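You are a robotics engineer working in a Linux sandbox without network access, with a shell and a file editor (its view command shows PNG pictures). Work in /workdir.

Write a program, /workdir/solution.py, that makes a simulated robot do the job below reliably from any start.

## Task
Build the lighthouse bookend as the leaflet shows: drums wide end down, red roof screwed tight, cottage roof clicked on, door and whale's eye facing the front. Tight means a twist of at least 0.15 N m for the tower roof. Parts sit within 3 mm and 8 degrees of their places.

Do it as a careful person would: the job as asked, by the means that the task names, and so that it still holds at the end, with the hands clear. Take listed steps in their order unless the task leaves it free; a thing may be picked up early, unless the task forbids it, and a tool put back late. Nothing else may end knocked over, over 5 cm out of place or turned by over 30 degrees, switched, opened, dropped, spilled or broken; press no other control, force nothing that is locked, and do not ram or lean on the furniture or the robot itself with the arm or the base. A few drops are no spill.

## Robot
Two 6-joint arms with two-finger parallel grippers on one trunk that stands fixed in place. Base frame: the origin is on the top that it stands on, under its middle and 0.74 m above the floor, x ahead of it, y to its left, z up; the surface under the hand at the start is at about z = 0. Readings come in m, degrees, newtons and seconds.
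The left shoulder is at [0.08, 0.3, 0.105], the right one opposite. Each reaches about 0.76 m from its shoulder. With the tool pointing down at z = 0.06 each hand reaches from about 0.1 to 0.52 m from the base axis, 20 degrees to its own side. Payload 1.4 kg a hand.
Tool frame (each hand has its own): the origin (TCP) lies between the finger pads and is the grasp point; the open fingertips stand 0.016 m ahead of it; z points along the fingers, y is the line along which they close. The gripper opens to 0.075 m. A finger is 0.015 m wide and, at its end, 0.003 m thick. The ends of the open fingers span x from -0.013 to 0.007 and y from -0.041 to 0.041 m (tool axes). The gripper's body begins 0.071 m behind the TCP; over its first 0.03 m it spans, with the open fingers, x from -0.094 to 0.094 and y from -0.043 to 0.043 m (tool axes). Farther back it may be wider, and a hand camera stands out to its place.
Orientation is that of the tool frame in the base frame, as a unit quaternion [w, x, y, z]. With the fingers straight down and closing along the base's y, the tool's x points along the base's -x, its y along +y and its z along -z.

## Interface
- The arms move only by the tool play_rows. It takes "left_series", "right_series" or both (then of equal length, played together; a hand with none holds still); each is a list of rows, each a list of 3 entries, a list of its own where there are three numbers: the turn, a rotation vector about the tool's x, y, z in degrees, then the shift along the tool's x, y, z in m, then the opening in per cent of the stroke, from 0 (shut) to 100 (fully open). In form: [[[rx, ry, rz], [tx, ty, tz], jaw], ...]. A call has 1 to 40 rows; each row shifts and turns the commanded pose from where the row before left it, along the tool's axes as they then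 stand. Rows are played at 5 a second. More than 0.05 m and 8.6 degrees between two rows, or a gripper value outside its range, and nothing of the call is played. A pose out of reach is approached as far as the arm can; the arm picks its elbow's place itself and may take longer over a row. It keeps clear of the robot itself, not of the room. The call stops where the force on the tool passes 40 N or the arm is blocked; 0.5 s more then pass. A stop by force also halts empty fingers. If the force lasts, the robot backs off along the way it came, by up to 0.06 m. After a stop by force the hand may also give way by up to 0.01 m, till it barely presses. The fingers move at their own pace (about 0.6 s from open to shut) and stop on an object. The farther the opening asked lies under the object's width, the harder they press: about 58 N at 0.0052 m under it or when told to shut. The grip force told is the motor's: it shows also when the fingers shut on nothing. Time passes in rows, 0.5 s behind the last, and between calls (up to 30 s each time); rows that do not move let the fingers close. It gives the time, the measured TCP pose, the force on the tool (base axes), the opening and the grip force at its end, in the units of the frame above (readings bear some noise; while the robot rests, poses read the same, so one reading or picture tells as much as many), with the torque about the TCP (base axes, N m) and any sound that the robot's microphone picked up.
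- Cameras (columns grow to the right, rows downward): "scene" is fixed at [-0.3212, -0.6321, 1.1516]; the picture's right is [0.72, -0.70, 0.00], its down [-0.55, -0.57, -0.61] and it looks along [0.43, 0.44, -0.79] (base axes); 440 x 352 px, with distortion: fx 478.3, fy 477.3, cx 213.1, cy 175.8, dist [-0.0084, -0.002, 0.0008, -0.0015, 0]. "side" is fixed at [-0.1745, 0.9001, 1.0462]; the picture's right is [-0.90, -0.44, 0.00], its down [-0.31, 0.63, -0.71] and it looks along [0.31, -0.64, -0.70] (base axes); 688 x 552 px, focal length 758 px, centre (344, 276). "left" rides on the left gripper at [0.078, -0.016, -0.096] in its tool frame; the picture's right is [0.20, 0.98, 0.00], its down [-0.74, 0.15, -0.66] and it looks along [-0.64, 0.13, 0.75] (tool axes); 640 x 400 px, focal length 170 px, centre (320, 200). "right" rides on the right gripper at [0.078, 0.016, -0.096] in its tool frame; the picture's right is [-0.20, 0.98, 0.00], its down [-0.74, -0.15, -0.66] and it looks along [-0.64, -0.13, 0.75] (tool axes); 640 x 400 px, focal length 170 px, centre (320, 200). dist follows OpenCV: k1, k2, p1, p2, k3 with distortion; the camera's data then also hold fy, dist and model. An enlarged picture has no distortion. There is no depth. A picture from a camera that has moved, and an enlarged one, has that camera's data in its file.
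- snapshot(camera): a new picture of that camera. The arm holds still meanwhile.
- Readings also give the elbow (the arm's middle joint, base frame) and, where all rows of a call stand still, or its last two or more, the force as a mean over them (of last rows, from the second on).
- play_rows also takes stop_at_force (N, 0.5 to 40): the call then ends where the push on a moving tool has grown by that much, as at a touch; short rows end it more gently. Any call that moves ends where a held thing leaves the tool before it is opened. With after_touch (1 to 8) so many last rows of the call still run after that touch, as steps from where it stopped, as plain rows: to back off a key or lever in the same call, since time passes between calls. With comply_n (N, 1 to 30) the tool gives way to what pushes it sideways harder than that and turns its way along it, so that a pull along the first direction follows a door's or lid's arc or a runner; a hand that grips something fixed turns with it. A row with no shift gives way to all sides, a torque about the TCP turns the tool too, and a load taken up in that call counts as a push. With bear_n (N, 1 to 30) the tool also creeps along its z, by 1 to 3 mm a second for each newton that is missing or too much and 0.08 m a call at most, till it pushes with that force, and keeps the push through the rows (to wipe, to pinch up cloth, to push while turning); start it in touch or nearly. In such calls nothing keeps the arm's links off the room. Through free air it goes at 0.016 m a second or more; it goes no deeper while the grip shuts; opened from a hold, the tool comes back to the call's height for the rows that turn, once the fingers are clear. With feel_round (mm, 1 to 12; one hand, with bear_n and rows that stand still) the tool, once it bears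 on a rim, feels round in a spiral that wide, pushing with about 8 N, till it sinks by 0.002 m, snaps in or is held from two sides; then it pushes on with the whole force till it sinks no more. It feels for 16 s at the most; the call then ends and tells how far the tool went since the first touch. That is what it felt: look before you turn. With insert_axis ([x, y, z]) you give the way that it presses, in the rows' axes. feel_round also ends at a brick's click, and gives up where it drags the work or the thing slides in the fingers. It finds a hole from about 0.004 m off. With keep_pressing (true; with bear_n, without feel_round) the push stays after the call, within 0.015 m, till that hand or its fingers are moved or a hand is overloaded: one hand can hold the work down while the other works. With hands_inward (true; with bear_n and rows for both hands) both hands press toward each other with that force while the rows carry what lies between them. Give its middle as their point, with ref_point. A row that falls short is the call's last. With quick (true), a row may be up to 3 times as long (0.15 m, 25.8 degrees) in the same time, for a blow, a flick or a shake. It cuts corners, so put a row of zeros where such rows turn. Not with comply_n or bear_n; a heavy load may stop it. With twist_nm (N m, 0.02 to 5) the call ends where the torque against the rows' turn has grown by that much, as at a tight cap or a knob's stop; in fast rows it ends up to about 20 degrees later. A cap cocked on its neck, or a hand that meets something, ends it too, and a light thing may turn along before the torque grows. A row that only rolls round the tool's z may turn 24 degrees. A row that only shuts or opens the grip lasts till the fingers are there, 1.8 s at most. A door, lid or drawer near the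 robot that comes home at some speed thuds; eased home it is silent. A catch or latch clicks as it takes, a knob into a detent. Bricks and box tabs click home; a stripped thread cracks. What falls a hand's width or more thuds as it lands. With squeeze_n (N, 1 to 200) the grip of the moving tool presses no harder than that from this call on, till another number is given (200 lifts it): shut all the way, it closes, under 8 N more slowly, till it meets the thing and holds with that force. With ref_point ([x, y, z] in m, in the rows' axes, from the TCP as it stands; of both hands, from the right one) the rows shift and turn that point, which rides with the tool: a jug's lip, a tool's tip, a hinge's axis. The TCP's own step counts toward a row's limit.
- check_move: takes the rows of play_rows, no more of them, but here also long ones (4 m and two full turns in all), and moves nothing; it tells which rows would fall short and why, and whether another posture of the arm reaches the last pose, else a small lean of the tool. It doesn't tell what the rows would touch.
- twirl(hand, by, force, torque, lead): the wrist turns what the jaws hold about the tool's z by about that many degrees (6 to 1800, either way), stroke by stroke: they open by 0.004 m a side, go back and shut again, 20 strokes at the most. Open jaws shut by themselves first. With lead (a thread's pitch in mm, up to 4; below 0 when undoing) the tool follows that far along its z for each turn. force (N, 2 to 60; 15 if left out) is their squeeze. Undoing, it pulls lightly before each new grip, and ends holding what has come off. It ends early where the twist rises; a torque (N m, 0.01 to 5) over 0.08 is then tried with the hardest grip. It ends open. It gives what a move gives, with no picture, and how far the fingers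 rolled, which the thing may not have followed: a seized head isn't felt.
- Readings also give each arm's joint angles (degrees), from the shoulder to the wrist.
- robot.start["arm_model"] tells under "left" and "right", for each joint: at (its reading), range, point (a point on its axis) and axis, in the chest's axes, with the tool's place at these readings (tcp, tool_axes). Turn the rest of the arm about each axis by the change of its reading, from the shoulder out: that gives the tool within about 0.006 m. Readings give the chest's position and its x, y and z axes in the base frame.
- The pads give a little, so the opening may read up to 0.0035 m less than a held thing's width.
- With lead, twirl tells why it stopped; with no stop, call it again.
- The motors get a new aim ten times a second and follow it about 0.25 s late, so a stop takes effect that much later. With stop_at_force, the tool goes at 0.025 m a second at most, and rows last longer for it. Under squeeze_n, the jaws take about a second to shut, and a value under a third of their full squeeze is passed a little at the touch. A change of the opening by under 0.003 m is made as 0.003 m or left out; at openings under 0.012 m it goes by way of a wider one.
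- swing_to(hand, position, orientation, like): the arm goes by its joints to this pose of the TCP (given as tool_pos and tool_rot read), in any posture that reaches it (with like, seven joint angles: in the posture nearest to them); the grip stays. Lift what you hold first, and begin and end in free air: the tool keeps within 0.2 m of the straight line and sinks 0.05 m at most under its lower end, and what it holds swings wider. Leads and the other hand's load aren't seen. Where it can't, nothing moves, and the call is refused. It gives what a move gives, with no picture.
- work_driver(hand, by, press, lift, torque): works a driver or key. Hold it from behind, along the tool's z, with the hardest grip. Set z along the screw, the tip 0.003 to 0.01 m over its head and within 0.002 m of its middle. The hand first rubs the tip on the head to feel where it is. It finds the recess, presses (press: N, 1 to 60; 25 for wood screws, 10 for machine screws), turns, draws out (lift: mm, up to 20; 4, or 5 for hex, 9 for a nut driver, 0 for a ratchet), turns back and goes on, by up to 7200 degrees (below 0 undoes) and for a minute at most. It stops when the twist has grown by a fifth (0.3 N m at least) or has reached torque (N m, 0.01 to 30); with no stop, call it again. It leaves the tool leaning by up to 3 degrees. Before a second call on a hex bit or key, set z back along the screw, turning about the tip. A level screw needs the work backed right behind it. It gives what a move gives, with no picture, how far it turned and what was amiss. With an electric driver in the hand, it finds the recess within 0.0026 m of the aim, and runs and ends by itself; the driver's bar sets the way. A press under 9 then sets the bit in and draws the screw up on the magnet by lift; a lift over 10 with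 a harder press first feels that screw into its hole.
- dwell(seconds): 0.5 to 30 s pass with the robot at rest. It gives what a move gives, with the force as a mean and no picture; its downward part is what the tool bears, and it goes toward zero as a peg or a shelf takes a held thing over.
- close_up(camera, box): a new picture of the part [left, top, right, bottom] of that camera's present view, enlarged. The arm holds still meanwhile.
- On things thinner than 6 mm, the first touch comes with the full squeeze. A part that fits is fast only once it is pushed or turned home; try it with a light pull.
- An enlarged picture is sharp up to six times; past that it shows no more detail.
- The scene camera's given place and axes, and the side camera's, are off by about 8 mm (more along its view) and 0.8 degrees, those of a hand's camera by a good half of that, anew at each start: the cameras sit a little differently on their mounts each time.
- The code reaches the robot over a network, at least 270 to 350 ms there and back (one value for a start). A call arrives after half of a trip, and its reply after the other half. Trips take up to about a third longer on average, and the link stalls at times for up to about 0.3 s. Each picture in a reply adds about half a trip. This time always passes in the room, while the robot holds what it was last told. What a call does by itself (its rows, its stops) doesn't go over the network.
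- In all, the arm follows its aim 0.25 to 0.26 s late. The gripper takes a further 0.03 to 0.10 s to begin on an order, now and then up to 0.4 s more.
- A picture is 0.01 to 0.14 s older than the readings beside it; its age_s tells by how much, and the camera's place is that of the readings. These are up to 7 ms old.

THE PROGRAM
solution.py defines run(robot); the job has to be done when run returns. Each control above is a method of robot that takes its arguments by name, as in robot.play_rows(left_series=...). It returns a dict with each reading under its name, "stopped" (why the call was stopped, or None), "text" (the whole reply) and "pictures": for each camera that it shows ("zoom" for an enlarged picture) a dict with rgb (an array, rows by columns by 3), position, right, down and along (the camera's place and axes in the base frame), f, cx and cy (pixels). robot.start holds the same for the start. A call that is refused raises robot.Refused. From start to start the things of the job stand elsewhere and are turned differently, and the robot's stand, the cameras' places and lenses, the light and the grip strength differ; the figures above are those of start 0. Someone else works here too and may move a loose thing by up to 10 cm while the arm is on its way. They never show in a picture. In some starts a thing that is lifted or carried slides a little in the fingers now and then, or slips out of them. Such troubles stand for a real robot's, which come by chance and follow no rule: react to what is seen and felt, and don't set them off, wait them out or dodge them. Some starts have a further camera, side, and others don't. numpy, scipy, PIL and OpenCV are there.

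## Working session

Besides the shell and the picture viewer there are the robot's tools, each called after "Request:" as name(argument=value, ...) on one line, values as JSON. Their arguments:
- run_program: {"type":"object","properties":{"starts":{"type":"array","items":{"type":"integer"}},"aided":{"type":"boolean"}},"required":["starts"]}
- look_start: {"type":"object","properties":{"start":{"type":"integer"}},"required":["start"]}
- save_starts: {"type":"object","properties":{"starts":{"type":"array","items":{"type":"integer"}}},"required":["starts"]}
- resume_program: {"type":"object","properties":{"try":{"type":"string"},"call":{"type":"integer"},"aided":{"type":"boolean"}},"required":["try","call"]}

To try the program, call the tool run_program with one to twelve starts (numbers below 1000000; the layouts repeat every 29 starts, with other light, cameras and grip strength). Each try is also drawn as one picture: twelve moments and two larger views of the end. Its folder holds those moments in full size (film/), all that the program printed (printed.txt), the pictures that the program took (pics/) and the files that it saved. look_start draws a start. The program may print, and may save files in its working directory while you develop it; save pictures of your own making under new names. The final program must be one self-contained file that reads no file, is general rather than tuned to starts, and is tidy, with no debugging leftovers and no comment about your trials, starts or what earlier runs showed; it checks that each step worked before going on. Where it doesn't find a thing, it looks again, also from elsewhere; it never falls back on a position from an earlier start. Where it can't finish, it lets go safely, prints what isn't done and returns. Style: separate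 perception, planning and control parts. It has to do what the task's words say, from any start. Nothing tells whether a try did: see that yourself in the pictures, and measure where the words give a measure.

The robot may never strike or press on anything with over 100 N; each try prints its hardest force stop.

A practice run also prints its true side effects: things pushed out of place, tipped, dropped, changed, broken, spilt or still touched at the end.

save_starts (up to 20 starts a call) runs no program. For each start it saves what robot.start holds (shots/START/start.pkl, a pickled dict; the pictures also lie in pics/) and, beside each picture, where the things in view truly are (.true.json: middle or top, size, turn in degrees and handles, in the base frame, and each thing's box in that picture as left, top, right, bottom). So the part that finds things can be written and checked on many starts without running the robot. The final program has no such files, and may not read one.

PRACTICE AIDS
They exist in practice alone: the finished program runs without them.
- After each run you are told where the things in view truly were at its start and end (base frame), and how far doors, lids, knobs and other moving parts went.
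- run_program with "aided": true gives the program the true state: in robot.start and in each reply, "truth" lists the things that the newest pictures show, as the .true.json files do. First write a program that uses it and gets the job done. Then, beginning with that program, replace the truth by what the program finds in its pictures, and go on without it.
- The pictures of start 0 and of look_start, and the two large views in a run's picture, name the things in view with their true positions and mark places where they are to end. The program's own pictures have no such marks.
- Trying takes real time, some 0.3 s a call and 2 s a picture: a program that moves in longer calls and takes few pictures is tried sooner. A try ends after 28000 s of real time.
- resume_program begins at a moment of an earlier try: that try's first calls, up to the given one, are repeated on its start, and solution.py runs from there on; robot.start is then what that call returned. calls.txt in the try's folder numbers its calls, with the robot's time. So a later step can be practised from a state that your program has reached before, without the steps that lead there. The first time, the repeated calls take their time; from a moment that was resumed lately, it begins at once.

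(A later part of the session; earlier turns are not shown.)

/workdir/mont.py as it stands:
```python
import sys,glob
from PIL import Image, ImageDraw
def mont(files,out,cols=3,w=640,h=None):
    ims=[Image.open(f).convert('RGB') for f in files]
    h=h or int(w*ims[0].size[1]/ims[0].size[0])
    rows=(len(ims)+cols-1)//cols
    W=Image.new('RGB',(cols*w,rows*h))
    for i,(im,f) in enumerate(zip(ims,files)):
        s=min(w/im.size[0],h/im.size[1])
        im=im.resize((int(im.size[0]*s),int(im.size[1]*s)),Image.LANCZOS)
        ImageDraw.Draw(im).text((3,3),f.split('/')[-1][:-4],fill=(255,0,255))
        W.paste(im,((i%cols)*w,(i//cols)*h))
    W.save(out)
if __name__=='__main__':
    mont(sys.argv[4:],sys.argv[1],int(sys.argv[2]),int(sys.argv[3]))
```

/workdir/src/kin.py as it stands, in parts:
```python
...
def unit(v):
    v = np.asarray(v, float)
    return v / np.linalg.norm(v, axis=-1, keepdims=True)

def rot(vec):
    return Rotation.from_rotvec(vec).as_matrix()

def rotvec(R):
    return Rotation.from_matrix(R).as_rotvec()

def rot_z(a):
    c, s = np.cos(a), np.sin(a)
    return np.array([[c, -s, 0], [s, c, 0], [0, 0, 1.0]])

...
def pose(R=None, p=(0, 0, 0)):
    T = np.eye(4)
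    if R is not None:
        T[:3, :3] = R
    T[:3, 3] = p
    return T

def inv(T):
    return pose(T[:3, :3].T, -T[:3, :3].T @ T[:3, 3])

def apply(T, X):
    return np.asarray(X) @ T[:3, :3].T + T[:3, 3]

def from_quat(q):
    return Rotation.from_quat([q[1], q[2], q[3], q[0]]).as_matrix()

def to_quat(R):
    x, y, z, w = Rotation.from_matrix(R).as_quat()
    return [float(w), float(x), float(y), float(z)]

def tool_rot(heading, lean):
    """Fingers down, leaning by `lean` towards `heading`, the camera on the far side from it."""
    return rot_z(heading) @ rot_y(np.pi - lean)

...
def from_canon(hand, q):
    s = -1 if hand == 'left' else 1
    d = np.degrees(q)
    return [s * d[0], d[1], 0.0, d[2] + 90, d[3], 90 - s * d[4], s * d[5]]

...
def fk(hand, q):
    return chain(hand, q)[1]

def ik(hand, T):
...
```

View /workdir/tmp/a.png

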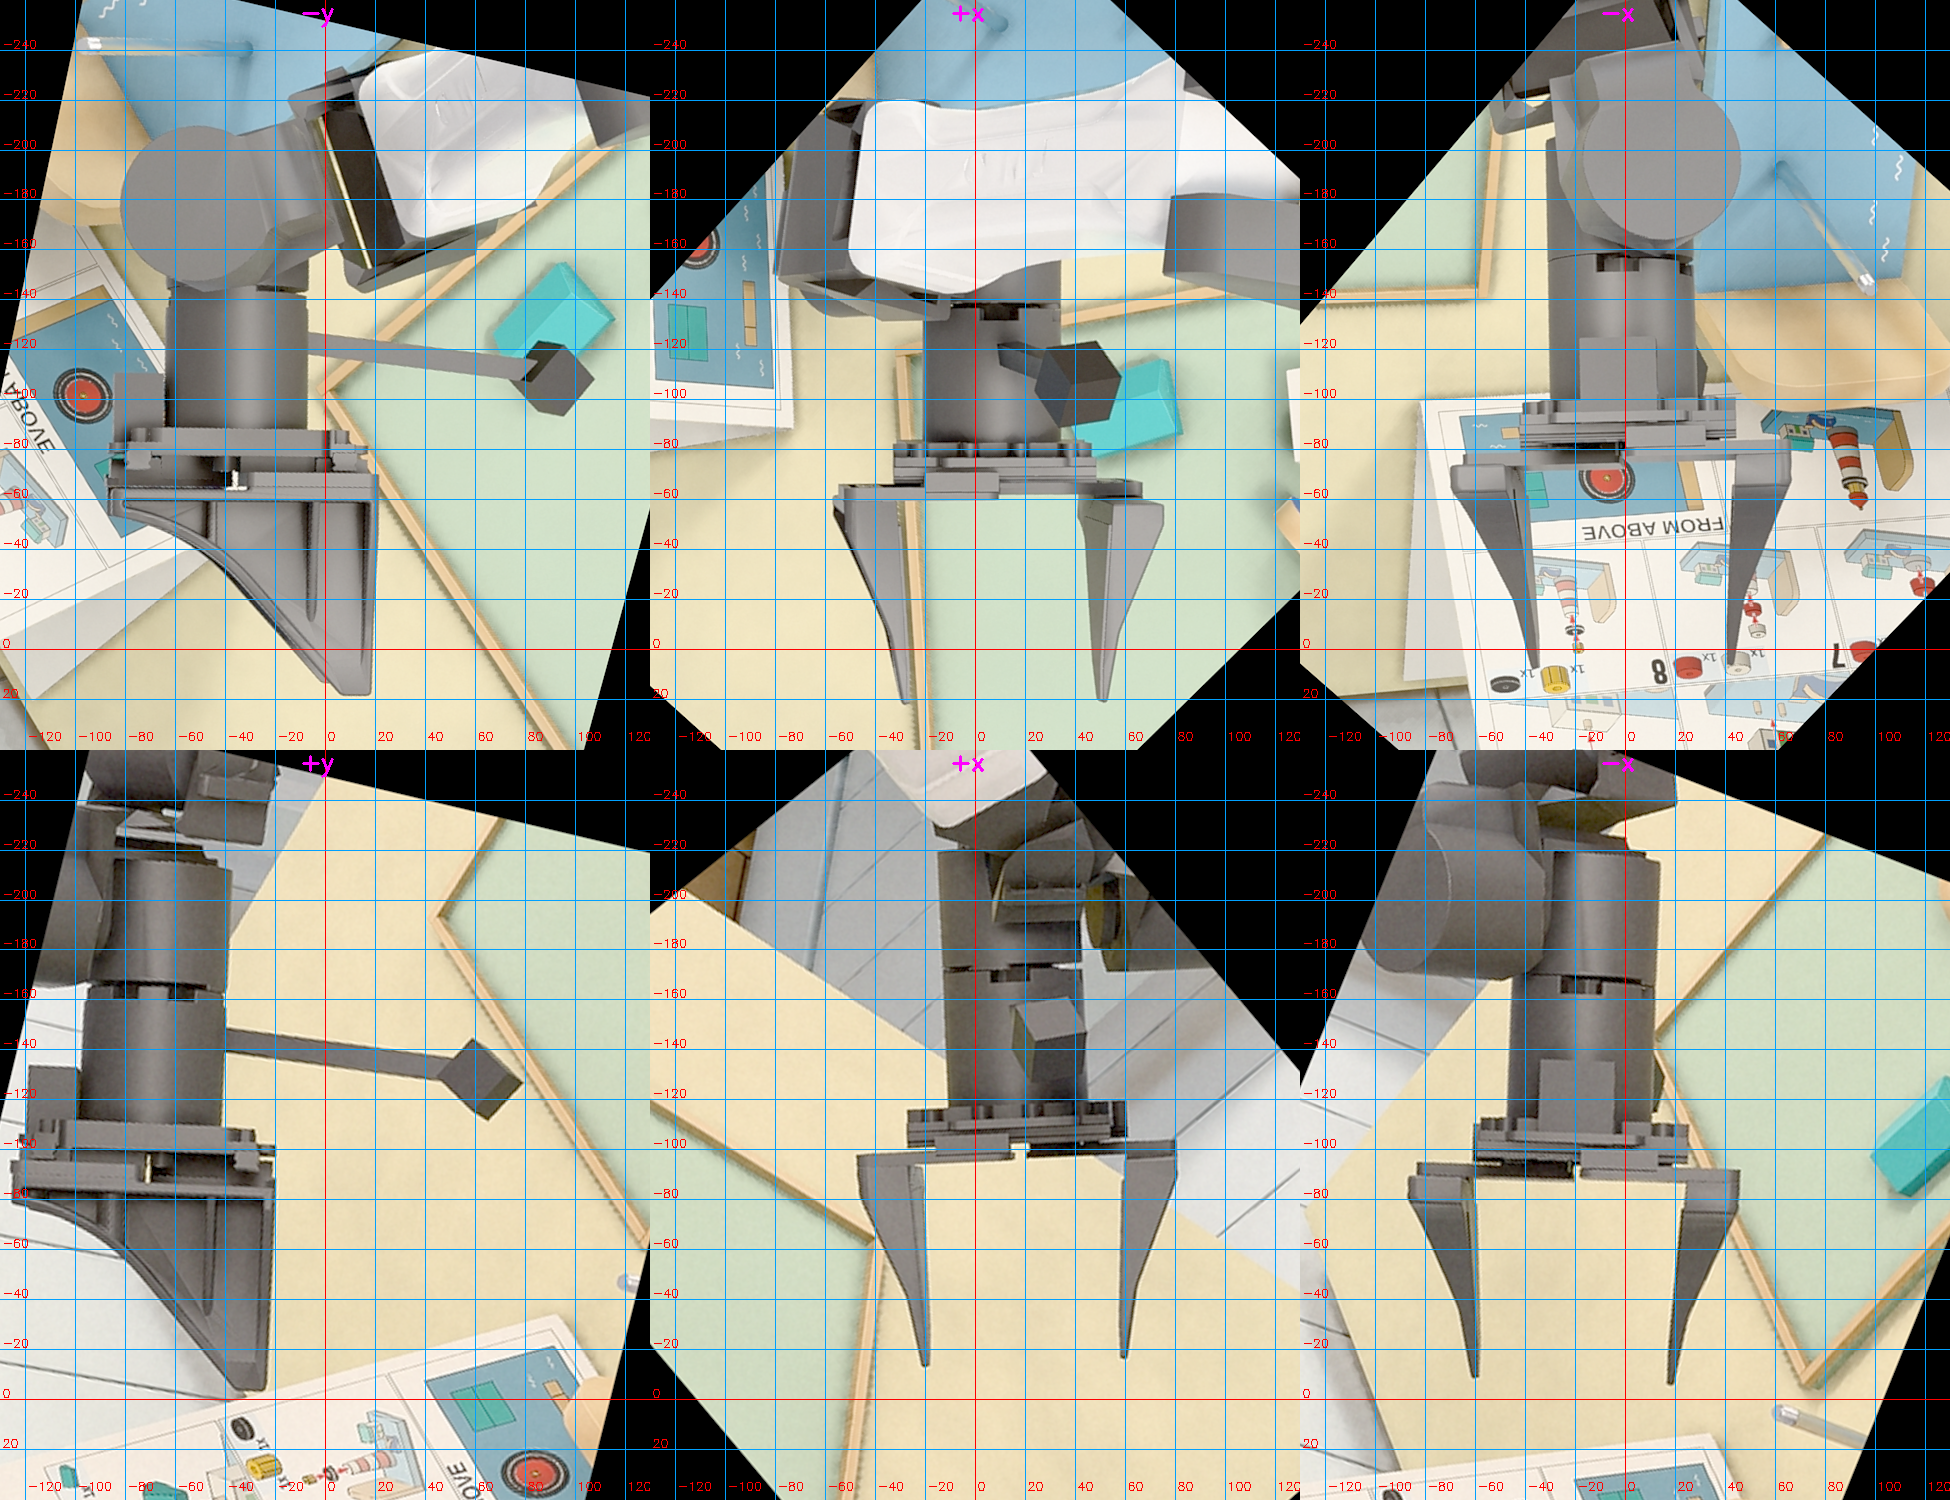

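```bash
cd /workdir
cat > solution.py <<'EOF'
import sys; sys.path.insert(0,'/workdir/src')
from kin import *
import pickle,time
np.set_printoptions(precision=2,suppress=True,linewidth=200)
def rd(r,h): return pose(from_quat(r[h+'_tool_rot']),r[h+'_tool_pos'])
def run(robot):
    h='right'; t0=time.time()
    r=robot.play_rows(right_series=[[[0,-3,0],[0,0,-0.012],100]]*8)
    C=pose(tool_rot(0.2,np.radians(25)),[0.38,-0.25,0.22])
    r=robot.swing_to(hand=h,position=C[:3,3].tolist(),orientation=to_quat(C[:3,:3]),like=from_canon(h,ik(h,C)))
    def show(tag):
        T=rd(r,h)
        print('%-8s'%tag,'t',r['t'],'cmd',C[:3,3]*1000,'err',(T[:3,3]-C[:3,3])*1000,'qerr',np.degrees(ik(h,T)-ik(h,C)),'F',r[h+'_ft_force'])
    show('swing')
    def step(d,n=1,tag='',**kw):
        nonlocal C,r
        d=np.array(d)/1000
        r=robot.play_rows(right_series=[[[0,0,0],(C[:3,:3].T@d/n).tolist(),100]]*n,**kw)
        C=pose(C[:3,:3],C[:3,3]+d); show(tag or str(d*1000))
    for i in range(2): step([0,0,0])
    r=robot.dwell(seconds=3); show('dwell')
    step([0,0,-30],4)
    r=robot.dwell(seconds=3); show('dwell')
    for i in range(5): step([0,0,-1])
    for i in range(8): step([0,0,1.5])
    for i in range(6): step([0,1,0])
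    for i in range(8): step([0,-1,0])
    for i in range(6): step([1.5,0,0])
    for i in range(6): step([-1.5,0,0])
    step([0,0,30],4); step([0,0,-30],10); step([0,0,-30],20); step([0,0,60],4)
    step([0,40,0],4); step([0,-40,0],4); step([40,0,0],4); step([-40,0,0],4)
    step([0,0,-20],10,stop_at_force=10);print(r['text'])
    print(time.time()-t0)
EOF
```

```text
(no output)
```

Request:
run_program(starts=[6])

```text
start 6: the program ran to its end; ended at 77 s after 55 calls; force stops 0; side effects: none; picture: runs/007_start6/film.png
truly, at the start (base frame, m): bookend base middle [0.361, -0.056, 0.083], turned -178.0 degrees; rock disc middle [0.278, 0.054, 0.007], turned 89.0 degrees; large red drum middle [0.348, 0.307, 0.018], turned -138.0 degrees; large white drum middle [0.357, 0.215, 0.018], turned -99.0 degrees; small red drum middle [0.339, 0.137, 0.016], turned -157.0 degrees; small white drum middle [0.252, 0.313, 0.016], turned -120.0 degrees; gallery disc middle [0.317, 0.451, 0.006], turned 17.0 degrees; lantern drum middle [0.445, 0.187, 0.016], turned -90.0 degrees; toy cottage middle [0.225, -0.298, 0.023], turned -91.0 degrees; toy whale middle [0.231, -0.363, 0.025], turned -127.0 degrees; tower roof middle [0.445, 0.273, 0.022], turned -90.0 degrees; cottage roof middle [0.333, -0.279, 0.017], turned 172.0 degrees; tower tray middle [0.355, 0.23, 0.006], turned -90.0 degrees; island tray middle [0.304, -0.36, 0.01], turned -91.0 degrees; lighthouse bookend leaflet middle [0.624, -0.05, 0.133], turned -90.0 degrees
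truly, at the end (base frame, m): bookend base middle [0.361, -0.056, 0.083], turned -178.0 degrees; rock disc middle [0.278, 0.054, 0.007], turned 89.0 degrees; large red drum middle [0.348, 0.307, 0.018], turned -138.0 degrees; large white drum middle [0.357, 0.215, 0.018], turned -99.0 degrees; small red drum middle [0.339, 0.137, 0.016], turned -157.0 degrees; small white drum middle [0.252, 0.313, 0.016], turned -120.0 degrees; gallery disc middle [0.317, 0.451, 0.006], turned 17.0 degrees; lantern drum middle [0.445, 0.187, 0.016], turned -90.0 degrees; toy cottage middle [0.225, -0.298, 0.023], turned -91.0 degrees; toy whale middle [0.231, -0.363, 0.025], turned -127.0 degrees; tower roof middle [0.445, 0.273, 0.022], turned -90.0 degrees; cottage roof middle [0.333, -0.279, 0.017], turned 172.0 degrees; tower tray middle [0.355, 0.23, 0.006], turned -90.0 degrees; island tray middle [0.304, -0.36, 0.01], turned -91.0 degrees; lighthouse bookend leaflet middle [0.624, -0.05, 0.133], turned -90.0 degrees
, 1.6]
[-1.5  0.   0. ] t 53.5 cmd [ 384.5 -252.   197. ] err [ 0.1  0.3 -0.1] qerr [ 0.3  -0.04  0.07 -0.1  -0.52  0.11] F [2.3, 0.2, 0.6]
[-1.5  0.   0. ] t 54.6 cmd [ 383. -252.  197.] err [ 0.   0.1 -0.6] qerr [ 0.26 -0.09  0.25 -0.22 -0.53  0.19] F [2.2, 0.0, 2.5]
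[-1.5  0.   0. ] t 55.6 cmd [ 381.5 -252.   197. ] err [ 1.4 -0.2 -0.5] qerr [ 0.16  0.2  -0.07 -0.2  -0.49  0.11] F [2.3, 0.4, 0.6]
[-1.5  0.   0. ] t 56.7 cmd [ 380. -252.  197.] err [ 1.3 -0.4  0.5] qerr [ 0.13  0.02 -0.06 -0.24 -0.48  0.08] F [1.2, -0.8, 0.9]
[ 0.  0. 30.] t 58.4 cmd [ 380. -252.  227.] err [-0.7 -0.7  0.7] qerr [ 0.13 -0.4   0.32 -0.21 -0.48  0.08] F [-3.8, 0.1, -4.8]
[  0.   0. -30.] t 61.2 cmd [ 380. -252.  197.] err [-0.6 -0.8  0.8] qerr [ 0.03  0.06 -0.29  0.41 -0.33  0.13] F [1.4, -0.3, 1.1]
[  0.   0. -30.] t 66.1 cmd [ 380. -252.  167.] err [ 0.5 -0.4 -0.7] qerr [ 0.07  0.34 -0.24  0.19 -0.32  0.06] F [-0.1, 0.6, 1.8]
[ 0.  0. 60.] t 67.7 cmd [ 380. -252.  227.] err [-0.8  0.  -0.5] qerr [ 0.2  -0.4   0.58 -0.37 -0.4   0.17] F [-5.2, -2.1, -5.8]
[ 0. 40.  0.] t 69.4 cmd [ 380. -212.  227.] err [-0.7  0.   0.2] qerr [ 0.03 -0.33  0.36 -0.22  0.01 -0.04] F [-1.7, -1.1, -2.2]
[  0. -40.   0.] t 71.0 cmd [ 380. -252.  227.] err [ 1.1  1.  -0.3] qerr [ 0.33  0.17 -0.09 -0.16 -0.47  0.4 ] F [1.2, 1.2, 2.2]
[40.  0.  0.] t 72.7 cmd [ 420. -252.  227.] err [-1.3  0.8 -0.3] qerr [ 0.38 -0.52  0.75 -0.42 -0.6   0.41] F [-2.9, 0.4, -3.1]
[-40.   0.   0.] t 74.3 cmd [ 380. -252.  227.] err [ 2.  -1.2 -0.7] qerr [-0.18  0.26 -0.08 -0.25 -0.12 -0.15] F [2.2, -0.2, 1.1]
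[  0.   0. -20.] t 77.2 cmd [ 380. -252.  207.] err [ 1.   0.1 -0.4] qerr [ 0.03  0.35 -0.3   0.12 -0.09  0.07] F [1.4, 0.3, 1.4]
t: 77.2
left_tool_pos: [0.3985, 0.2966, 0.1149]
left_tool_rot: [-0.004, 0.001, 1.0, -0.003]
left_ft_force: [0.8, -0.4, -0.2]
left_torque: [0.0, 0.0, 0.01]
left_gripper_width: 0.0751
left_gripper_force: 0.0
left_joint angles: [0.4, 25.2, 0.0, 76.1, 79.2, 89.7, 0.3]
left_elbow: [0.193, 0.299, 0.3438]
right_tool_pos: [0.381, -0.2519, 0.2066]
right_tool_rot: [0.214, -0.097, 0.972, 0.021]
right_ft_force: [1.4, 0.3, 1.4]
right_torque: [0.03, 0.02, -0.02]
right_gripper_width: 0.0751
right_gripper_force: 0.0
right_joint angles: [8.3, 0.6, 0.0, 86.1, 68.6, 88.8, -2.8]
right_elbow: [0.0832, -0.297, 0.3689]
right joints allow a turn about the tool's z of: [120.0, -120.0]
chest position: [-0.0001, -0.0001, 0.1051]
chest axes: [[1.0, 0.0, 0.0], [0.0, 1.0, 0.0], [0.0, 0.0, 1.0]]
31.390387535095215
```

```bash
cd /workdir; head -42 runs/007_start6/printed.txt | cut -c1-150; python3 -c "
import pickle;print(pickle.load(open('shots/6/start.pkl','rb'))['arm_model']['right']['range'])"
```

```text
swing    t 3.4 cmd [ 380. -250.  220.] err [-0.2 -1.5 -0.5] qerr [-0.13  0.15 -0.1   0.24 -0.33  0.32] F [3.8, 0.3, 2.8]
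[0. 0. 0.] t 4.5 cmd [ 380. -250.  220.] err [-0.6 -1.1 -1. ] qerr [-0.11  0.03  0.14  0.11 -0.21  0.26] F [0.6, -0.3, 0.8]
[0. 0. 0.] t 5.6 cmd [ 380. -250.  220.] err [-0.6 -1.1 -1. ] qerr [-0.11  0.03  0.14  0.11 -0.21  0.26] F [1.2, -0.5, 0.7]
dwell    t 9.5 cmd [ 380. -250.  220.] err [-0.6 -1.1 -1. ] qerr [-0.11  0.03  0.14  0.11 -0.21  0.26] F [1.3, -0.3, -0.4]
[  0.   0. -30.] t 11.2 cmd [ 380. -250.  190.] err [-0.1 -0.5 -0.8] qerr [-0.07  0.07  0.07  0.01 -0.12  0.32] F [3.4, 0.3, 2.9]
dwell    t 15.1 cmd [ 380. -250.  190.] err [-0.1 -0.6 -1. ] qerr [-0.09  0.06  0.13 -0.03 -0.11  0.3 ] F [0.6, -0.2, 0.9]
[ 0.  0. -1.] t 16.2 cmd [ 380. -250.  189.] err [-0.2 -0.7 -2. ] qerr [-0.11  0.1   0.3  -0.13 -0.1   0.28] F [3.0, 0.3, 2.0]
[ 0.  0. -1.] t 17.3 cmd [ 380. -250.  188.] err [-0.3 -0.2 -1. ] qerr [-0.01  0.14  0.03  0.1  -0.14  0.37] F [0.3, -0.5, 0.5]
[ 0.  0. -1.] t 18.5 cmd [ 380. -250.  187.] err [ 0.2 -0.3  0. ] qerr [ 0.03  0.19 -0.23  0.21 -0.25  0.27] F [1.3, -1.4, 1.6]
[ 0.  0. -1.] t 19.6 cmd [ 380. -250.  186.] err [-0.1 -0.7 -0.5] qerr [-0.11  0.08 -0.01  0.08 -0.1   0.28] F [-0.6, 0.1, -0.4]
[ 0.  0. -1.] t 20.6 cmd [ 380. -250.  185.] err [-0.4  0.  -0.8] qerr [ 0.11  0.04  0.11  0.02 -0.28  0.34] F [2.5, -0.1, 2.0]
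[0.  0.  1.5] t 21.8 cmd [ 380.  -250.   186.5] err [-0.4 -0.1 -2.2] qerr [ 0.09 -0.03  0.5  -0.3  -0.27  0.32] F [0.2, -0.4, -0.8]
[0.  0.  1.5] t 22.8 cmd [ 380. -250.  188.] err [-0.1  0.1 -2. ] qerr [ 0.12 -0.06  0.51 -0.39 -0.27  0.24] F [-3.8, -0.5, -3.3]
[0.  0.  1.5] t 23.9 cmd [ 380.  -250.   189.5] err [-0.7  0.1 -1.8] qerr [ 0.14 -0.18  0.58 -0.34 -0.28  0.26] F [-0.9, -0.3, -2.3]
[0.  0.  1.5] t 25.0 cmd [ 380. -250.  191.] err [ 0.  -0.2 -1.3] qerr [ 0.   -0.26  0.6  -0.54 -0.11  0.15] F [-0.6, -1.1, -1.4]
[0.  0.  1.5] t 26.0 cmd [ 380.  -250.   192.5] err [ 0.2 -0.2 -0.8] qerr [-0.   -0.3   0.56 -0.57 -0.14  0.25] F [-1.4, -0.1, -2.0]
[0.  0.  1.5] t 27.0 cmd [ 380. -250.  194.] err [-0.5  0.  -0.4] qerr [ 0.06 -0.31  0.45 -0.33 -0.14  0.2 ] F [-1.9, -0.7, -1.5]
[0.  0.  1.5] t 28.0 cmd [ 380.  -250.   195.5] err [ 0.3 -0.2 -0.4] qerr [-0.   -0.15  0.29 -0.34 -0.11  0.14] F [-1.9, -0.3, -1.8]
[0.  0.  1.5] t 29.1 cmd [ 380. -250.  197.] err [ 0.2 -0.4 -0.1] qerr [-0.04 -0.27  0.37 -0.4  -0.1   0.11] F [-1.0, -0.8, -1.0]
[0. 1. 0.] t 30.1 cmd [ 380. -249.  197.] err [ 0.1 -0.8 -0.1] qerr [-0.11 -0.3   0.4  -0.4  -0.07  0.04] F [-0.5, -0.6, -0.6]
[0. 1. 0.] t 31.2 cmd [ 380. -248.  197.] err [ 0.  -0.3 -0.3] qerr [-0.01 -0.31  0.46 -0.44 -0.07 -0.09] F [-0.9, -1.2, -0.8]
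[0. 1. 0.] t 32.2 cmd [ 380. -247.  197.] err [ 0.3 -0.1 -0.2] qerr [ 0.02 -0.13  0.22 -0.28 -0.07 -0.06] F [4.2, -1.1, 1.3]
[0. 1. 0.] t 33.3 cmd [ 380. -246.  197.] err [ 0.2  0.1 -0.5] qerr [-0.   -0.17  0.33 -0.36  0.05 -0.06] F [-0.1, -0.6, -0.8]
[0. 1. 0.] t 34.3 cmd [ 380. -245.  197.] err [-0.2 -0.2 -0.4] qerr [-0.05 -0.26  0.4  -0.34  0.07 -0.1 ] F [-1.1, -0.3, -1.5]
[0. 1. 0.] t 35.4 cmd [ 380. -244.  197.] err [-0.1 -0.6 -0.4] qerr [-0.13 -0.25  0.39 -0.34  0.1  -0.17] F [-1.0, -0.4, -0.5]
[ 0. -1.  0.] t 36.5 cmd [ 380. -245.  197.] err [-0.1  0.4 -0.4] qerr [ 0.06 -0.22  0.36 -0.34  0.02  0.  ] F [-0.4, -1.2, -0.4]
[ 0. -1.  0.] t 37.6 cmd [ 380. -246.  197.] err [-0.2 -0.2  0.2] qerr [ 0.01 -0.23  0.23 -0.2  -0.14  0.26] F [2.1, 0.1, 1.3]
[ 0. -1.  0.] t 38.6 cmd [ 380. -247.  197.] err [0.  0.6 0.1] qerr [ 0.09 -0.17  0.19 -0.23 -0.04  0.25] F [-4.7, 0.3, -4.5]
[ 0. -1.  0.] t 39.7 cmd [ 380. -248.  197.] err [-0.1  1.   0.2] qerr [ 0.24 -0.16  0.16 -0.2  -0.19  0.25] F [0.0, 0.5, -0.3]
[ 0. -1.  0.] t 40.7 cmd [ 380. -249.  197.] err [0.6 1.2 0. ] qerr [ 0.26 -0.01  0.06 -0.24 -0.2   0.27] F [-3.5, 0.5, -3.3]
[ 0. -1.  0.] t 41.8 cmd [ 380. -250.  197.] err [0.5 0.9 0.1] qerr [ 0.27 -0.04  0.06 -0.21 -0.31  0.25] F [-0.2, 1.4, -1.1]
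[ 0. -1.  0.] t 42.8 cmd [ 380. -251.  197.] err [0.8 0.8 0. ] qerr [ 0.31  0.02  0.02 -0.23 -0.47  0.37] F [0.2, 0.2, 0.8]
[ 0. -1.  0.] t 43.9 cmd [ 380. -252.  197.] err [0.7 0.5 0.3] qerr [ 0.32 -0.1   0.1  -0.3  -0.59  0.36] F [0.9, 0.6, -0.7]
[1.5 0.  0. ] t 45.0 cmd [ 381.5 -252.   197. ] err [-0.7  0.6  0.3] qerr [ 0.38 -0.39  0.39 -0.3  -0.61  0.41] F [-1.1, 0.6, -0.5]
[1.5 0.  0. ] t 46.0 cmd [ 383. -252.  197.] err [-1.1  0.1  0.8] qerr [ 0.29 -0.47  0.35 -0.18 -0.58  0.34] F [-2.6, 0.9, -1.5]
[1.5 0.  0. ] t 47.1 cmd [ 384.5 -252.   197. ] err [-1.7 -0.3  0.4] qerr [ 0.23 -0.52  0.48 -0.14 -0.54  0.28] F [-1.1, -0.3, -1.9]
[1.5 0.  0. ] t 48.2 cmd [ 386. -252.  197.] err [-1.4  0.3  0.6] qerr [ 0.34 -0.43  0.34 -0.09 -0.56  0.26] F [-4.4, -1.1, -4.2]
[1.5 0.  0. ] t 49.3 cmd [ 387.5 -252.   197. ] err [-2.3  0.1  0.6] qerr [ 0.32 -0.63  0.54 -0.1  -0.56  0.25] F [-0.3, 0.1, 0.4]
[1.5 0.  0. ] t 50.3 cmd [ 389. -252.  197.] err [-2.1 -0.1 -0.1] qerr [ 0.27 -0.51  0.55 -0.09 -0.56  0.33] F [-3.1, 0.3, -1.8]
[-1.5  0.   0. ] t 51.4 cmd [ 387.5 -252.   197. ] err [-0.6 -0.2 -0.1] qerr [ 0.21 -0.18  0.22 -0.08 -0.53  0.27] F [0.0, 0.6, -0.2]
[-1.5  0.   0. ] t 52.4 cmd [ 386. -252.  197.] err [ 0.5 -0.1 -0.4] qerr [ 0.21  0.02  0.09 -0.18 -0.5   0.14] F [1.7, 0.4, 1.6]
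[-1.5  0.   0. ] t 53.5 cmd [ 384.5 -252.   197. ] err [ 0.1  0.3 -0.1] qerr [ 0.3  -0.04  0.07 -0.1  -0.52  0.11] F [2.3, 0.2, 0.6]
[[-148.0, 173.0], [-88.0, 118.0], [0.0, 0.0], [2.0, 175.0], [-88.0, 88.0], [2.0, 178.0], [-118.0, 118.0]]
```

```bash
cd /workdir
cat > src/arm0.py <<'EOF'
from kin import *
class Arm0:
    def __init__(s,robot,h):
        s.robot=robot; s.h=h; s.r=robot.start; s.C=s.T(); s.jaw=100
    def T(s): return pose(from_quat(s.r[s.h+'_tool_rot']),s.r[s.h+'_tool_pos'])
    def q(s): return ik(s.h,s.T())
    def play(s,path,**kw):
        for i in range(0,len(path),40):
            rows=[]
            for T in path[i:i+40]:
                D=inv(s.C)@T; rows.append([np.degrees(rotvec(D[:3,:3])).tolist(),D[:3,3].tolist(),s.jaw]); s.C=T
            s.r=s.robot.play_rows(**{s.h+'_series':rows},**kw)
            ex=[k for k in s.r if 'reach' in k]
            if s.r['stopped'] or ex:
                print('STOP',s.r['stopped'],[(k,s.r[k]) for k in ex]); s.C=s.T(); return False
        return True
    def line(s,T,step=0.02,**kw):
        D=rotvec(s.C[:3,:3].T@T[:3,:3]); d=T[:3,3]-s.C[:3,3]
        n=max(1,int(np.ceil(max(np.linalg.norm(d)/step,np.degrees(np.linalg.norm(D))/6))))
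        return s.play([pose(s.C[:3,:3]@rot(D*k/n),s.C[:3,3]+d*k/n) for k in range(1,n+1)],**kw)
    def joint(s,q1,**kw):
        q0=ik(s.h,s.C)
        for n in range(1,200):
            P=[fk(s.h,q0+(q1-q0)*k/n) for k in range(n+1)]
            if all(np.linalg.norm(a[:3,3]-b[:3,3])<0.04 and np.linalg.norm(rotvec(a[:3,:3].T@b[:3,:3]))<0.13 for a,b in zip(P,P[1:])): break
        return s.play(P[1:],**kw)
    def grip(s,jaw,n=1,**kw):
        s.jaw=jaw; return s.play([s.C]*n,**kw)
def mount(h):
    g=1 if h=='left' else -1
    z=unit([-0.64,0.13*g,0.755]); x=unit([0.203*g,0.979,0]); x=unit(x-z*(x@z))
    return pose(np.array([x,np.cross(z,x),z]).T,[0.078,-0.016*g,-0.096])
def proj(p,X):
    d=np.array(X)-p['position']; z=d@p['along']
    return np.stack([p['cx']+p['f']*(d@p['right'])/z, p['cy']+p['f']*(d@p['down'])/z],-1)
EOF
cat > solution.py <<'EOF'
import sys; sys.path.insert(0,'/workdir/src')
from arm0 import *
import pickle,time
np.set_printoptions(precision=2,suppress=True,linewidth=200)
def run(robot):
    TR={t['name']:t for t in robot.start['truth']}
    b=TR['bookend base']; B=pose(rot_z(np.radians(b['yaw'])),b['centre'][:2]+[0])
    box=apply(B,np.array([[x,y,z] for x in(-.112,.112) for y in(-.06,.06) for z in (0,0.03)]+[[-0.03,0,0.17]]))
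    A={h:Arm0(robot,h) for h in('left','right')}
    rng=np.random.default_rng(1); log=[]
    for h,a in A.items():
        q=a.q(); a.line(pose(tool_rot(q[0],np.radians(30)),a.C[:3,3]+rot_z(q[0])@[-0.03,0,0.12]))
        a.joint(np.radians([60 if h=='left' else -60,-20,0,70,0,0]))
    for h,a in A.items():
        n=0
        for i in range(20000):
            q=np.radians([rng.uniform(-90,90),rng.uniform(-40,60),rng.uniform(-50,40),rng.uniform(20,84),rng.uniform(-30,30),rng.uniform(-100,100)])
            T=fk(h,q); C=T@mount(h); c=apply(inv(C),box)
            if not(0.23<T[2,3]<0.33 and C[2,3]>0.24 and 0.16<T[0,3]<0.46 and T[2,2]<-0.5) or (c[:,2]<0.08).any(): continue
            uv=c[:,:2]/c[:,2:]*169.5+[320,200]
            if uv[:8].min()<5 or uv[:,0].max()>635 or uv[:8,1].max()>185 or np.linalg.norm(c.mean(0))>0.42: continue
            if not a.joint(q): continue
            a.line(a.C)
            r=robot.snapshot(camera=h); p=r['pictures'][h]
            lo=np.maximum(uv.min(0)-20,0); hi=np.minimum(uv.max(0)+20,[640,400])
            t0=time.time()
            z=robot.close_up(camera=h,box=[int(v) for v in (*lo,*hi)])
            print(h,np.degrees(q),z['text'],time.time()-t0,z['pictures']['zoom']['rgb'].shape, list(r.keys()) if n==0 else '')
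            log.append(dict(h=h,r={k:v for k,v in a.r.items()},wide=p,zoom=z['pictures']['zoom']))
            n+=1
            if n==12: break
        a.joint(np.radians([60 if h=='left' else -60,-20,0,70,0,0]))
    pickle.dump((TR,log),open('views.pkl','wb'))
EOF
```

```text
(no output)
```

Request:
run_program(starts=[4,13,23], aided=true)

```text
start 4: the program ran to its end; ended at 155 s after 102 calls; force stops 0; side effects: none; picture: runs/008_start4/film.png
truly, at the start (base frame, m): bookend base middle [0.261, -0.023, 0.083], turned 178.0 degrees; rock disc middle [0.443, 0.002, 0.007], turned 5.0 degrees; large red drum middle [0.355, 0.315, 0.018], turned -90.0 degrees; large white drum middle [0.355, 0.23, 0.018], turned -90.0 degrees; small red drum middle [0.355, 0.145, 0.016], turned -90.0 degrees; small white drum middle [0.265, 0.315, 0.016], turned -90.0 degrees; gallery disc middle [0.147, 0.193, 0.006], turned 91.0 degrees; lantern drum middle [0.445, 0.187, 0.016], turned -90.0 degrees; toy cottage middle [0.22, -0.21, 0.023], turned 162.0 degrees; toy whale middle [0.222, -0.319, 0.027], turned -86.0 degrees; tower roof middle [0.445, 0.273, 0.022], turned -90.0 degrees; cottage roof middle [0.331, -0.204, 0.017], turned 130.0 degrees; tower tray middle [0.355, 0.23, 0.006], turned -90.0 degrees; island tray middle [0.298, -0.256, 0.01], turned -86.0 degrees; lighthouse bookend leaflet middle [0.629, -0.04, 0.133], turned -90.0 degrees
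truly, at the end (base frame, m): bookend base middle [0.261, -0.023, 0.083], turned 178.0 degrees; rock disc middle [0.443, 0.002, 0.007], turned 5.0 degrees; large red drum middle [0.355, 0.315, 0.018], turned -90.0 degrees; large white drum middle [0.355, 0.23, 0.018], turned -90.0 degrees; small red drum middle [0.355, 0.145, 0.016], turned -90.0 degrees; small white drum middle [0.265, 0.315, 0.016], turned -90.0 degrees; gallery disc middle [0.147, 0.193, 0.006], turned 91.0 degrees; lantern drum middle [0.445, 0.187, 0.016], turned -90.0 degrees; toy cottage middle [0.22, -0.21, 0.023], turned 162.0 degrees; toy whale middle [0.222, -0.319, 0.027], turned -86.0 degrees; tower roof middle [0.445, 0.273, 0.022], turned -90.0 degrees; cottage roof middle [0.331, -0.204, 0.017], turned 130.0 degrees; island tray middle [0.298, -0.256, 0.01], turned -86.0 degrees; tower tray middle [0.355, 0.23, 0.006], turned -90.0 degrees
-32.96  13.77  73.29 -12.89  91.73] 2.25 times; it has an f, cx and cy of its own 0.3762531280517578 (400, 640, 3) 
left [-55.3  -39.64  28.62  55.1    4.39  64.88] 2.61 times; it has an f, cx and cy of its own 0.3795452117919922 (400, 640, 3) 
left [-63.34   1.21  -8.23  73.12  10.54  55.9 ] 2.47 times; it has an f, cx and cy of its own 0.39551377296447754 (400, 640, 3) 
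left [-35.75 -32.66  12.62  76.87 -16.08  65.65] 2.92 times; it has an f, cx and cy of its own 0.39245080947875977 (400, 640, 3) 
left [-69.26  -3.64  -5.82  68.75  21.31  35.59] 2.58 times; it has an f, cx and cy of its own 0.37546634674072266 (400, 640, 3) 
left [-27.43 -28.48  14.1   72.45 -13.42  16.9 ] 1.97 times; it has an f, cx and cy of its own 0.4332160949707031 (400, 640, 3) 
left [-52.52   9.44 -31.51  82.68 -14.15 -38.04] 2.08 times; it has an f, cx and cy of its own 0.4003598690032959 (400, 640, 3) 
right [ 69.8  -27.12  20.78  55.22 -21.14 -61.93] 2.01 times; it has an f, cx and cy of its own 0.4028165340423584 (400, 640, 3) ['stopped', 'text', 'taken', 'truth', 'pictures']
right [ 32.62 -38.37  14.39  79.05   5.   -58.48] 3.18 times; it has an f, cx and cy of its own 0.4269700050354004 (400, 640, 3) 
right [ 32.56  -0.45 -19.49  78.44   3.11  94.94] 2.38 times; it has an f, cx and cy of its own 0.4207801818847656 (400, 640, 3) 
right [ 70.76 -22.37   8.37  77.51 -24.05 -24.05] 2.94 times; it has an f, cx and cy of its own 0.41634035110473633 (400, 640, 3) 
right [ 58.33 -36.21  13.15  74.2    0.85 -34.12] 2.53 times; it has an f, cx and cy of its own 0.4416506290435791 (400, 640, 3) 
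right [ 12.02 -26.05  14.06  80.65  24.84  91.13] 3.15 times; it has an f, cx and cy of its own 0.4314401149749756 (400, 640, 3) 
right [ 28.83 -36.18   9.    70.73  22.83 -99.38] 2.21 times; it has an f, cx and cy of its own 0.4449167251586914 (400, 640, 3) 
right [ 65.91 -15.17  -6.14  79.98 -10.08 -67.36] 2.21 times; it has an f, cx and cy of its own 0.43044090270996094 (400, 640, 3) 
right [28.79 -3.7  -7.34 80.    8.41 93.62] 2.34 times; it has an f, cx and cy of its own 0.43253540992736816 (400, 640, 3) 
right [ 57.14 -26.66  -2.31  80.83 -11.48 -31.77] 2.53 times; it has an f, cx and cy of its own 0.4085049629211426 (400, 640, 3) 
right [ 65.75 -34.17  20.38  72.99 -29.39  -7.23] 2.21 times; it has an f, cx and cy of its own 0.41403746604919434 (400, 640, 3) 
right [ 50.77 -21.55   9.03  76.85 -16.58  -9.65] 1.93 times; it has an f, cx and cy of its own 0.4302983283996582 (400, 640, 3)

start 13: the program ran to its end; ended at 135 s after 102 calls; force stops 0; side effects: none; picture: runs/008_start13/film.png
truly, at the start (base frame, m): bookend base middle [0.391, 0.046, 0.083], turned -97.0 degrees; rock disc middle [0.216, 0.521, 0.007], turned -173.0 degrees; large red drum middle [0.363, 0.43, 0.018], turned -78.0 degrees; large white drum middle [0.355, 0.33, 0.018], turned -90.0 degrees; small red drum middle [0.355, 0.245, 0.016], turned -90.0 degrees; small white drum middle [0.265, 0.415, 0.016], turned -90.0 degrees; gallery disc middle [0.184, -0.023, 0.006], turned -123.0 degrees; lantern drum middle [0.445, 0.287, 0.016], turned -90.0 degrees; toy cottage middle [0.257, -0.182, 0.023], turned -86.0 degrees; toy whale middle [0.265, -0.299, 0.027], turned -86.0 degrees; tower roof middle [0.445, 0.373, 0.022], turned -90.0 degrees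; cottage roof middle [0.357, -0.184, 0.017], turned 57.0 degrees; tower tray middle [0.355, 0.33, 0.006], turned -90.0 degrees; island tray middle [0.341, -0.236, 0.01], turned -86.0 degrees; lighthouse bookend leaflet middle [0.625, 0.051, 0.133], turned -89.0 degrees
truly, at the end (base frame, m): bookend base middle [0.391, 0.046, 0.083], turned -97.0 degrees; rock disc middle [0.216, 0.521, 0.007], turned -173.0 degrees; large red drum middle [0.363, 0.43, 0.018], turned -78.0 degrees; large white drum middle [0.355, 0.33, 0.018], turned -90.0 degrees; small red drum middle [0.355, 0.245, 0.016], turned -90.0 degrees; small white drum middle [0.265, 0.415, 0.016], turned -90.0 degrees; gallery disc middle [0.184, -0.023, 0.006], turned -123.0 degrees; lantern drum middle [0.445, 0.287, 0.016], turned -90.0 degrees; toy cottage middle [0.257, -0.182, 0.023], turned -86.0 degrees; toy whale middle [0.265, -0.299, 0.027], turned -86.0 degrees; tower roof middle [0.445, 0.373, 0.022], turned -90.0 degrees; cottage roof middle [0.357, -0.184, 0.017], turned 57.0 degrees; tower tray middle [0.355, 0.33, 0.006], turned -90.0 degrees; island tray middle [0.341, -0.236, 0.01], turned -86.0 degrees
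ft [-33.79 -30.09  19.9   60.32  23.03  24.58] 2.33 times; it has an f, cx and cy of its own 0.3956789970397949 (400, 640, 3) 
left [ -8.22 -14.33   6.21  73.84 -23.9   82.65] 2.56 times; it has an f, cx and cy of its own 0.3815944194793701 (400, 640, 3) 
left [-44.82   2.12 -24.01  80.37 -13.71  -4.16] 2.14 times; it has an f, cx and cy of its own 0.3713521957397461 (400, 640, 3) 
left [-43.87 -33.83  24.15  55.84   8.58 -75.54] 2.17 times; it has an f, cx and cy of its own 0.39827847480773926 (400, 640, 3) 
left [ -9.44 -38.78  23.84  74.85 -19.36 -83.2 ] 2.25 times; it has an f, cx and cy of its own 0.3889739513397217 (400, 640, 3) 
left [-27.05 -36.47  22.46  70.24  -4.38 -87.14] 2.22 times; it has an f, cx and cy of its own 0.3805539608001709 (400, 640, 3) 
left [ -9.69 -20.16   6.17  65.01 -14.58  57.56] 2.29 times; it has an f, cx and cy of its own 0.402972936630249 (400, 640, 3) 
right [ 34.95 -26.77  21.05  44.87  12.37  44.79] 2.52 times; it has an f, cx and cy of its own 0.37371230125427246 (400, 640, 3) ['stopped', 'text', 'taken', 'truth', 'pictures']
right [ 79.24   7.74 -16.36  64.94 -23.01  47.45] 2.84 times; it has an f, cx and cy of its own 0.3795292377471924 (400, 640, 3) 
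right [ 46.47   0.18 -16.99  75.14   7.72  -0.98] 2.13 times; it has an f, cx and cy of its own 0.39554929733276367 (400, 640, 3) 
right [38.09  4.76 -6.84 43.82 15.63 48.34] 2.06 times; it has an f, cx and cy of its own 0.41942310333251953 (400, 640, 3) 
right [ 73.31  -7.15   3.56  62.94 -25.43 -16.31] 2.05 times; it has an f, cx and cy of its own 0.39960527420043945 (400, 640, 3) 
right [22.38 -4.25 -7.37 75.31  0.77 17.79] 2.74 times; it has an f, cx and cy of its own 0.39766454696655273 (400, 640, 3) 
right [ 21.7   17.63 -27.84  77.1   25.61  30.48] 2.61 times; it has an f, cx and cy of its own 0.4295370578765869 (400, 640, 3) 
right [ 78.19   7.7  -22.47  60.41 -24.97  40.82] 2.20 times; it has an f, cx and cy of its own 0.41086506843566895 (400, 640, 3) 
right [27.48 -6.49  0.17 77.16 10.35 64.82] 2.17 times; it has an f, cx and cy of its own 0.4070274829864502 (400, 640, 3) 
right [ 41.21 -17.56   5.92  62.08   0.72 -66.33] 2.38 times; it has an f, cx and cy of its own 0.42824435234069824 (400, 640, 3) 
right [ 31.01   7.41  -9.64  52.26   6.74 -56.5 ] 1.77 times; it has an f, cx and cy of its own 0.4108283519744873 (400, 640, 3) 
right [ 62.38  -4.17 -10.39  75.12 -15.39  60.24] 3.01 times; it has an f, cx and cy of its own 0.39131712913513184 (400, 640, 3)

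start 23: the program ran to its end; ended at 140 s after 102 calls; force stops 0; side effects: none; picture: runs/008_start23/film.png
truly, at the start (base frame, m): bookend base middle [0.318, 0.007, 0.083], turned -4.0 degrees; rock disc middle [0.135, 0.151, 0.007], turned 65.0 degrees; large red drum middle [0.328, 0.435, 0.018], turned -91.0 degrees; large white drum middle [0.314, 0.36, 0.018], turned -125.0 degrees; small red drum middle [0.325, 0.265, 0.016], turned -91.0 degrees; small white drum middle [0.259, 0.431, 0.016], turned 9.0 degrees; gallery disc middle [0.211, 0.368, 0.012], turned 25.0 degrees; lantern drum middle [0.406, 0.303, 0.016], turned -168.0 degrees; toy cottage middle [0.228, -0.2, 0.023], turned 86.0 degrees; toy whale middle [0.234, -0.309, 0.027], turned -92.0 degrees; tower roof middle [0.404, 0.397, 0.022], turned -10.0 degrees; cottage roof middle [0.349, -0.196, 0.017], turned -92.0 degrees; tower tray middle [0.326, 0.35, 0.006], turned -91.0 degrees; island tray middle [0.317, -0.255, 0.01], turned -92.0 degrees; lighthouse bookend leaflet middle [0.608, 0.036, 0.133], turned -90.0 degrees
truly, at the end (base frame, m): bookend base middle [0.318, 0.007, 0.083], turned -4.0 degrees; rock disc middle [0.135, 0.151, 0.007], turned 65.0 degrees; large red drum middle [0.328, 0.435, 0.018], turned -91.0 degrees; large white drum middle [0.314, 0.36, 0.018], turned -125.0 degrees; small red drum middle [0.325, 0.265, 0.016], turned -91.0 degrees; small white drum middle [0.259, 0.431, 0.016], turned 9.0 degrees; gallery disc middle [0.211, 0.368, 0.012], turned 25.0 degrees; lantern drum middle [0.406, 0.303, 0.016], turned -168.0 degrees; toy cottage middle [0.228, -0.2, 0.023], turned 86.0 degrees; toy whale middle [0.234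, -0.309, 0.027], turned -92.0 degrees; tower roof middle [0.404, 0.397, 0.022], turned -10.0 degrees; cottage roof middle [0.349, -0.196, 0.017], turned -92.0 degrees; tower tray middle [0.326, 0.35, 0.006], turned -91.0 degrees; island tray middle [0.317, -0.255, 0.01], turned -92.0 degrees
.66  12.02  67.71 -27.45  76.54] 2.44 times; it has an f, cx and cy of its own 0.38930630683898926 (400, 640, 3) 
left [-62.64   3.03 -21.25  82.82   1.04 -28.17] 2.27 times; it has an f, cx and cy of its own 0.3592350482940674 (400, 640, 3) 
left [-10.68  14.27 -31.62  83.43 -17.49 -86.09] 2.75 times; it has an f, cx and cy of its own 0.3621644973754883 (400, 640, 3) 
left [-55.63   0.12 -10.77  79.71  14.01  50.38] 2.92 times; it has an f, cx and cy of its own 0.38849830627441406 (400, 640, 3) 
left [ -5.04  -8.97   2.78  59.91 -27.49  67.59] 2.26 times; it has an f, cx and cy of its own 0.4240875244140625 (400, 640, 3) 
left [-48.24 -25.39   5.17  75.67  21.81   6.72] 2.08 times; it has an f, cx and cy of its own 0.40620946884155273 (400, 640, 3) 
left [-18.81  10.27 -25.05  80.17 -26.68 -77.  ] 2.68 times; it has an f, cx and cy of its own 0.38823747634887695 (400, 640, 3) 
right [ 39.69 -28.66   6.53  60.99  21.96  38.34] 2.26 times; it has an f, cx and cy of its own 0.36949801445007324 (400, 640, 3) ['stopped', 'text', 'taken', 'truth', 'pictures']
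right [ 80.13 -37.18  30.29  47.82 -29.   -84.9 ] 2.02 times; it has an f, cx and cy of its own 0.44033002853393555 (400, 640, 3) 
right [ 41.21 -17.56   5.92  62.08   0.72 -66.33] 2.38 times; it has an f, cx and cy of its own 0.3853931427001953 (400, 640, 3) 
right [ 60.06 -18.74   7.42  73.64 -17.23  20.97] 2.04 times; it has an f, cx and cy of its own 0.39822864532470703 (400, 640, 3) 
right [ 70.22 -28.1   14.91  76.1  -19.86 -14.83] 2.96 times; it has an f, cx and cy of its own 0.39197492599487305 (400, 640, 3) 
right [ 13.19 -12.66  -0.42  82.66  27.29 -21.88] 2.37 times; it has an f, cx and cy of its own 0.3962118625640869 (400, 640, 3) 
right [ 15.91 -22.86   9.64  72.23  16.25 -33.85] 2.26 times; it has an f, cx and cy of its own 0.4234786033630371 (400, 640, 3) 
right [ 67.25  -2.49 -19.85  82.86 -17.05  67.46] 2.27 times; it has an f, cx and cy of its own 0.3949930667877197 (400, 640, 3) 
right [ 56.83  -9.57   0.77  73.85 -27.69 -24.79] 2.61 times; it has an f, cx and cy of its own 0.46620941162109375 (400, 640, 3) 
right [ 24.34   4.32 -27.52  76.38   6.97 -50.99] 2.19 times; it has an f, cx and cy of its own 0.4072682857513428 (400, 640, 3) 
right [ 20.01 -33.86  28.46  48.51  28.14  85.91] 2.67 times; it has an f, cx and cy of its own 0.4037630558013916 (400, 640, 3) 
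right [26.13 -8.72 -1.28 65.81 12.52 99.39] 2.86 times; it has an f, cx and cy of its own 0.38178014755249023 (400, 640, 3)
```

```bash
cd /workdir; ls runs; python3 mont.py tmp/a.png 3 640 $(ls runs/008_start4/pics/*zoom.png | awk 'NR%2==0' | head -12)
```

```text
003_start8
004_start12
004_start8
005_start10
006_start6
007_start6
008_start13
008_start23
008_start4
```

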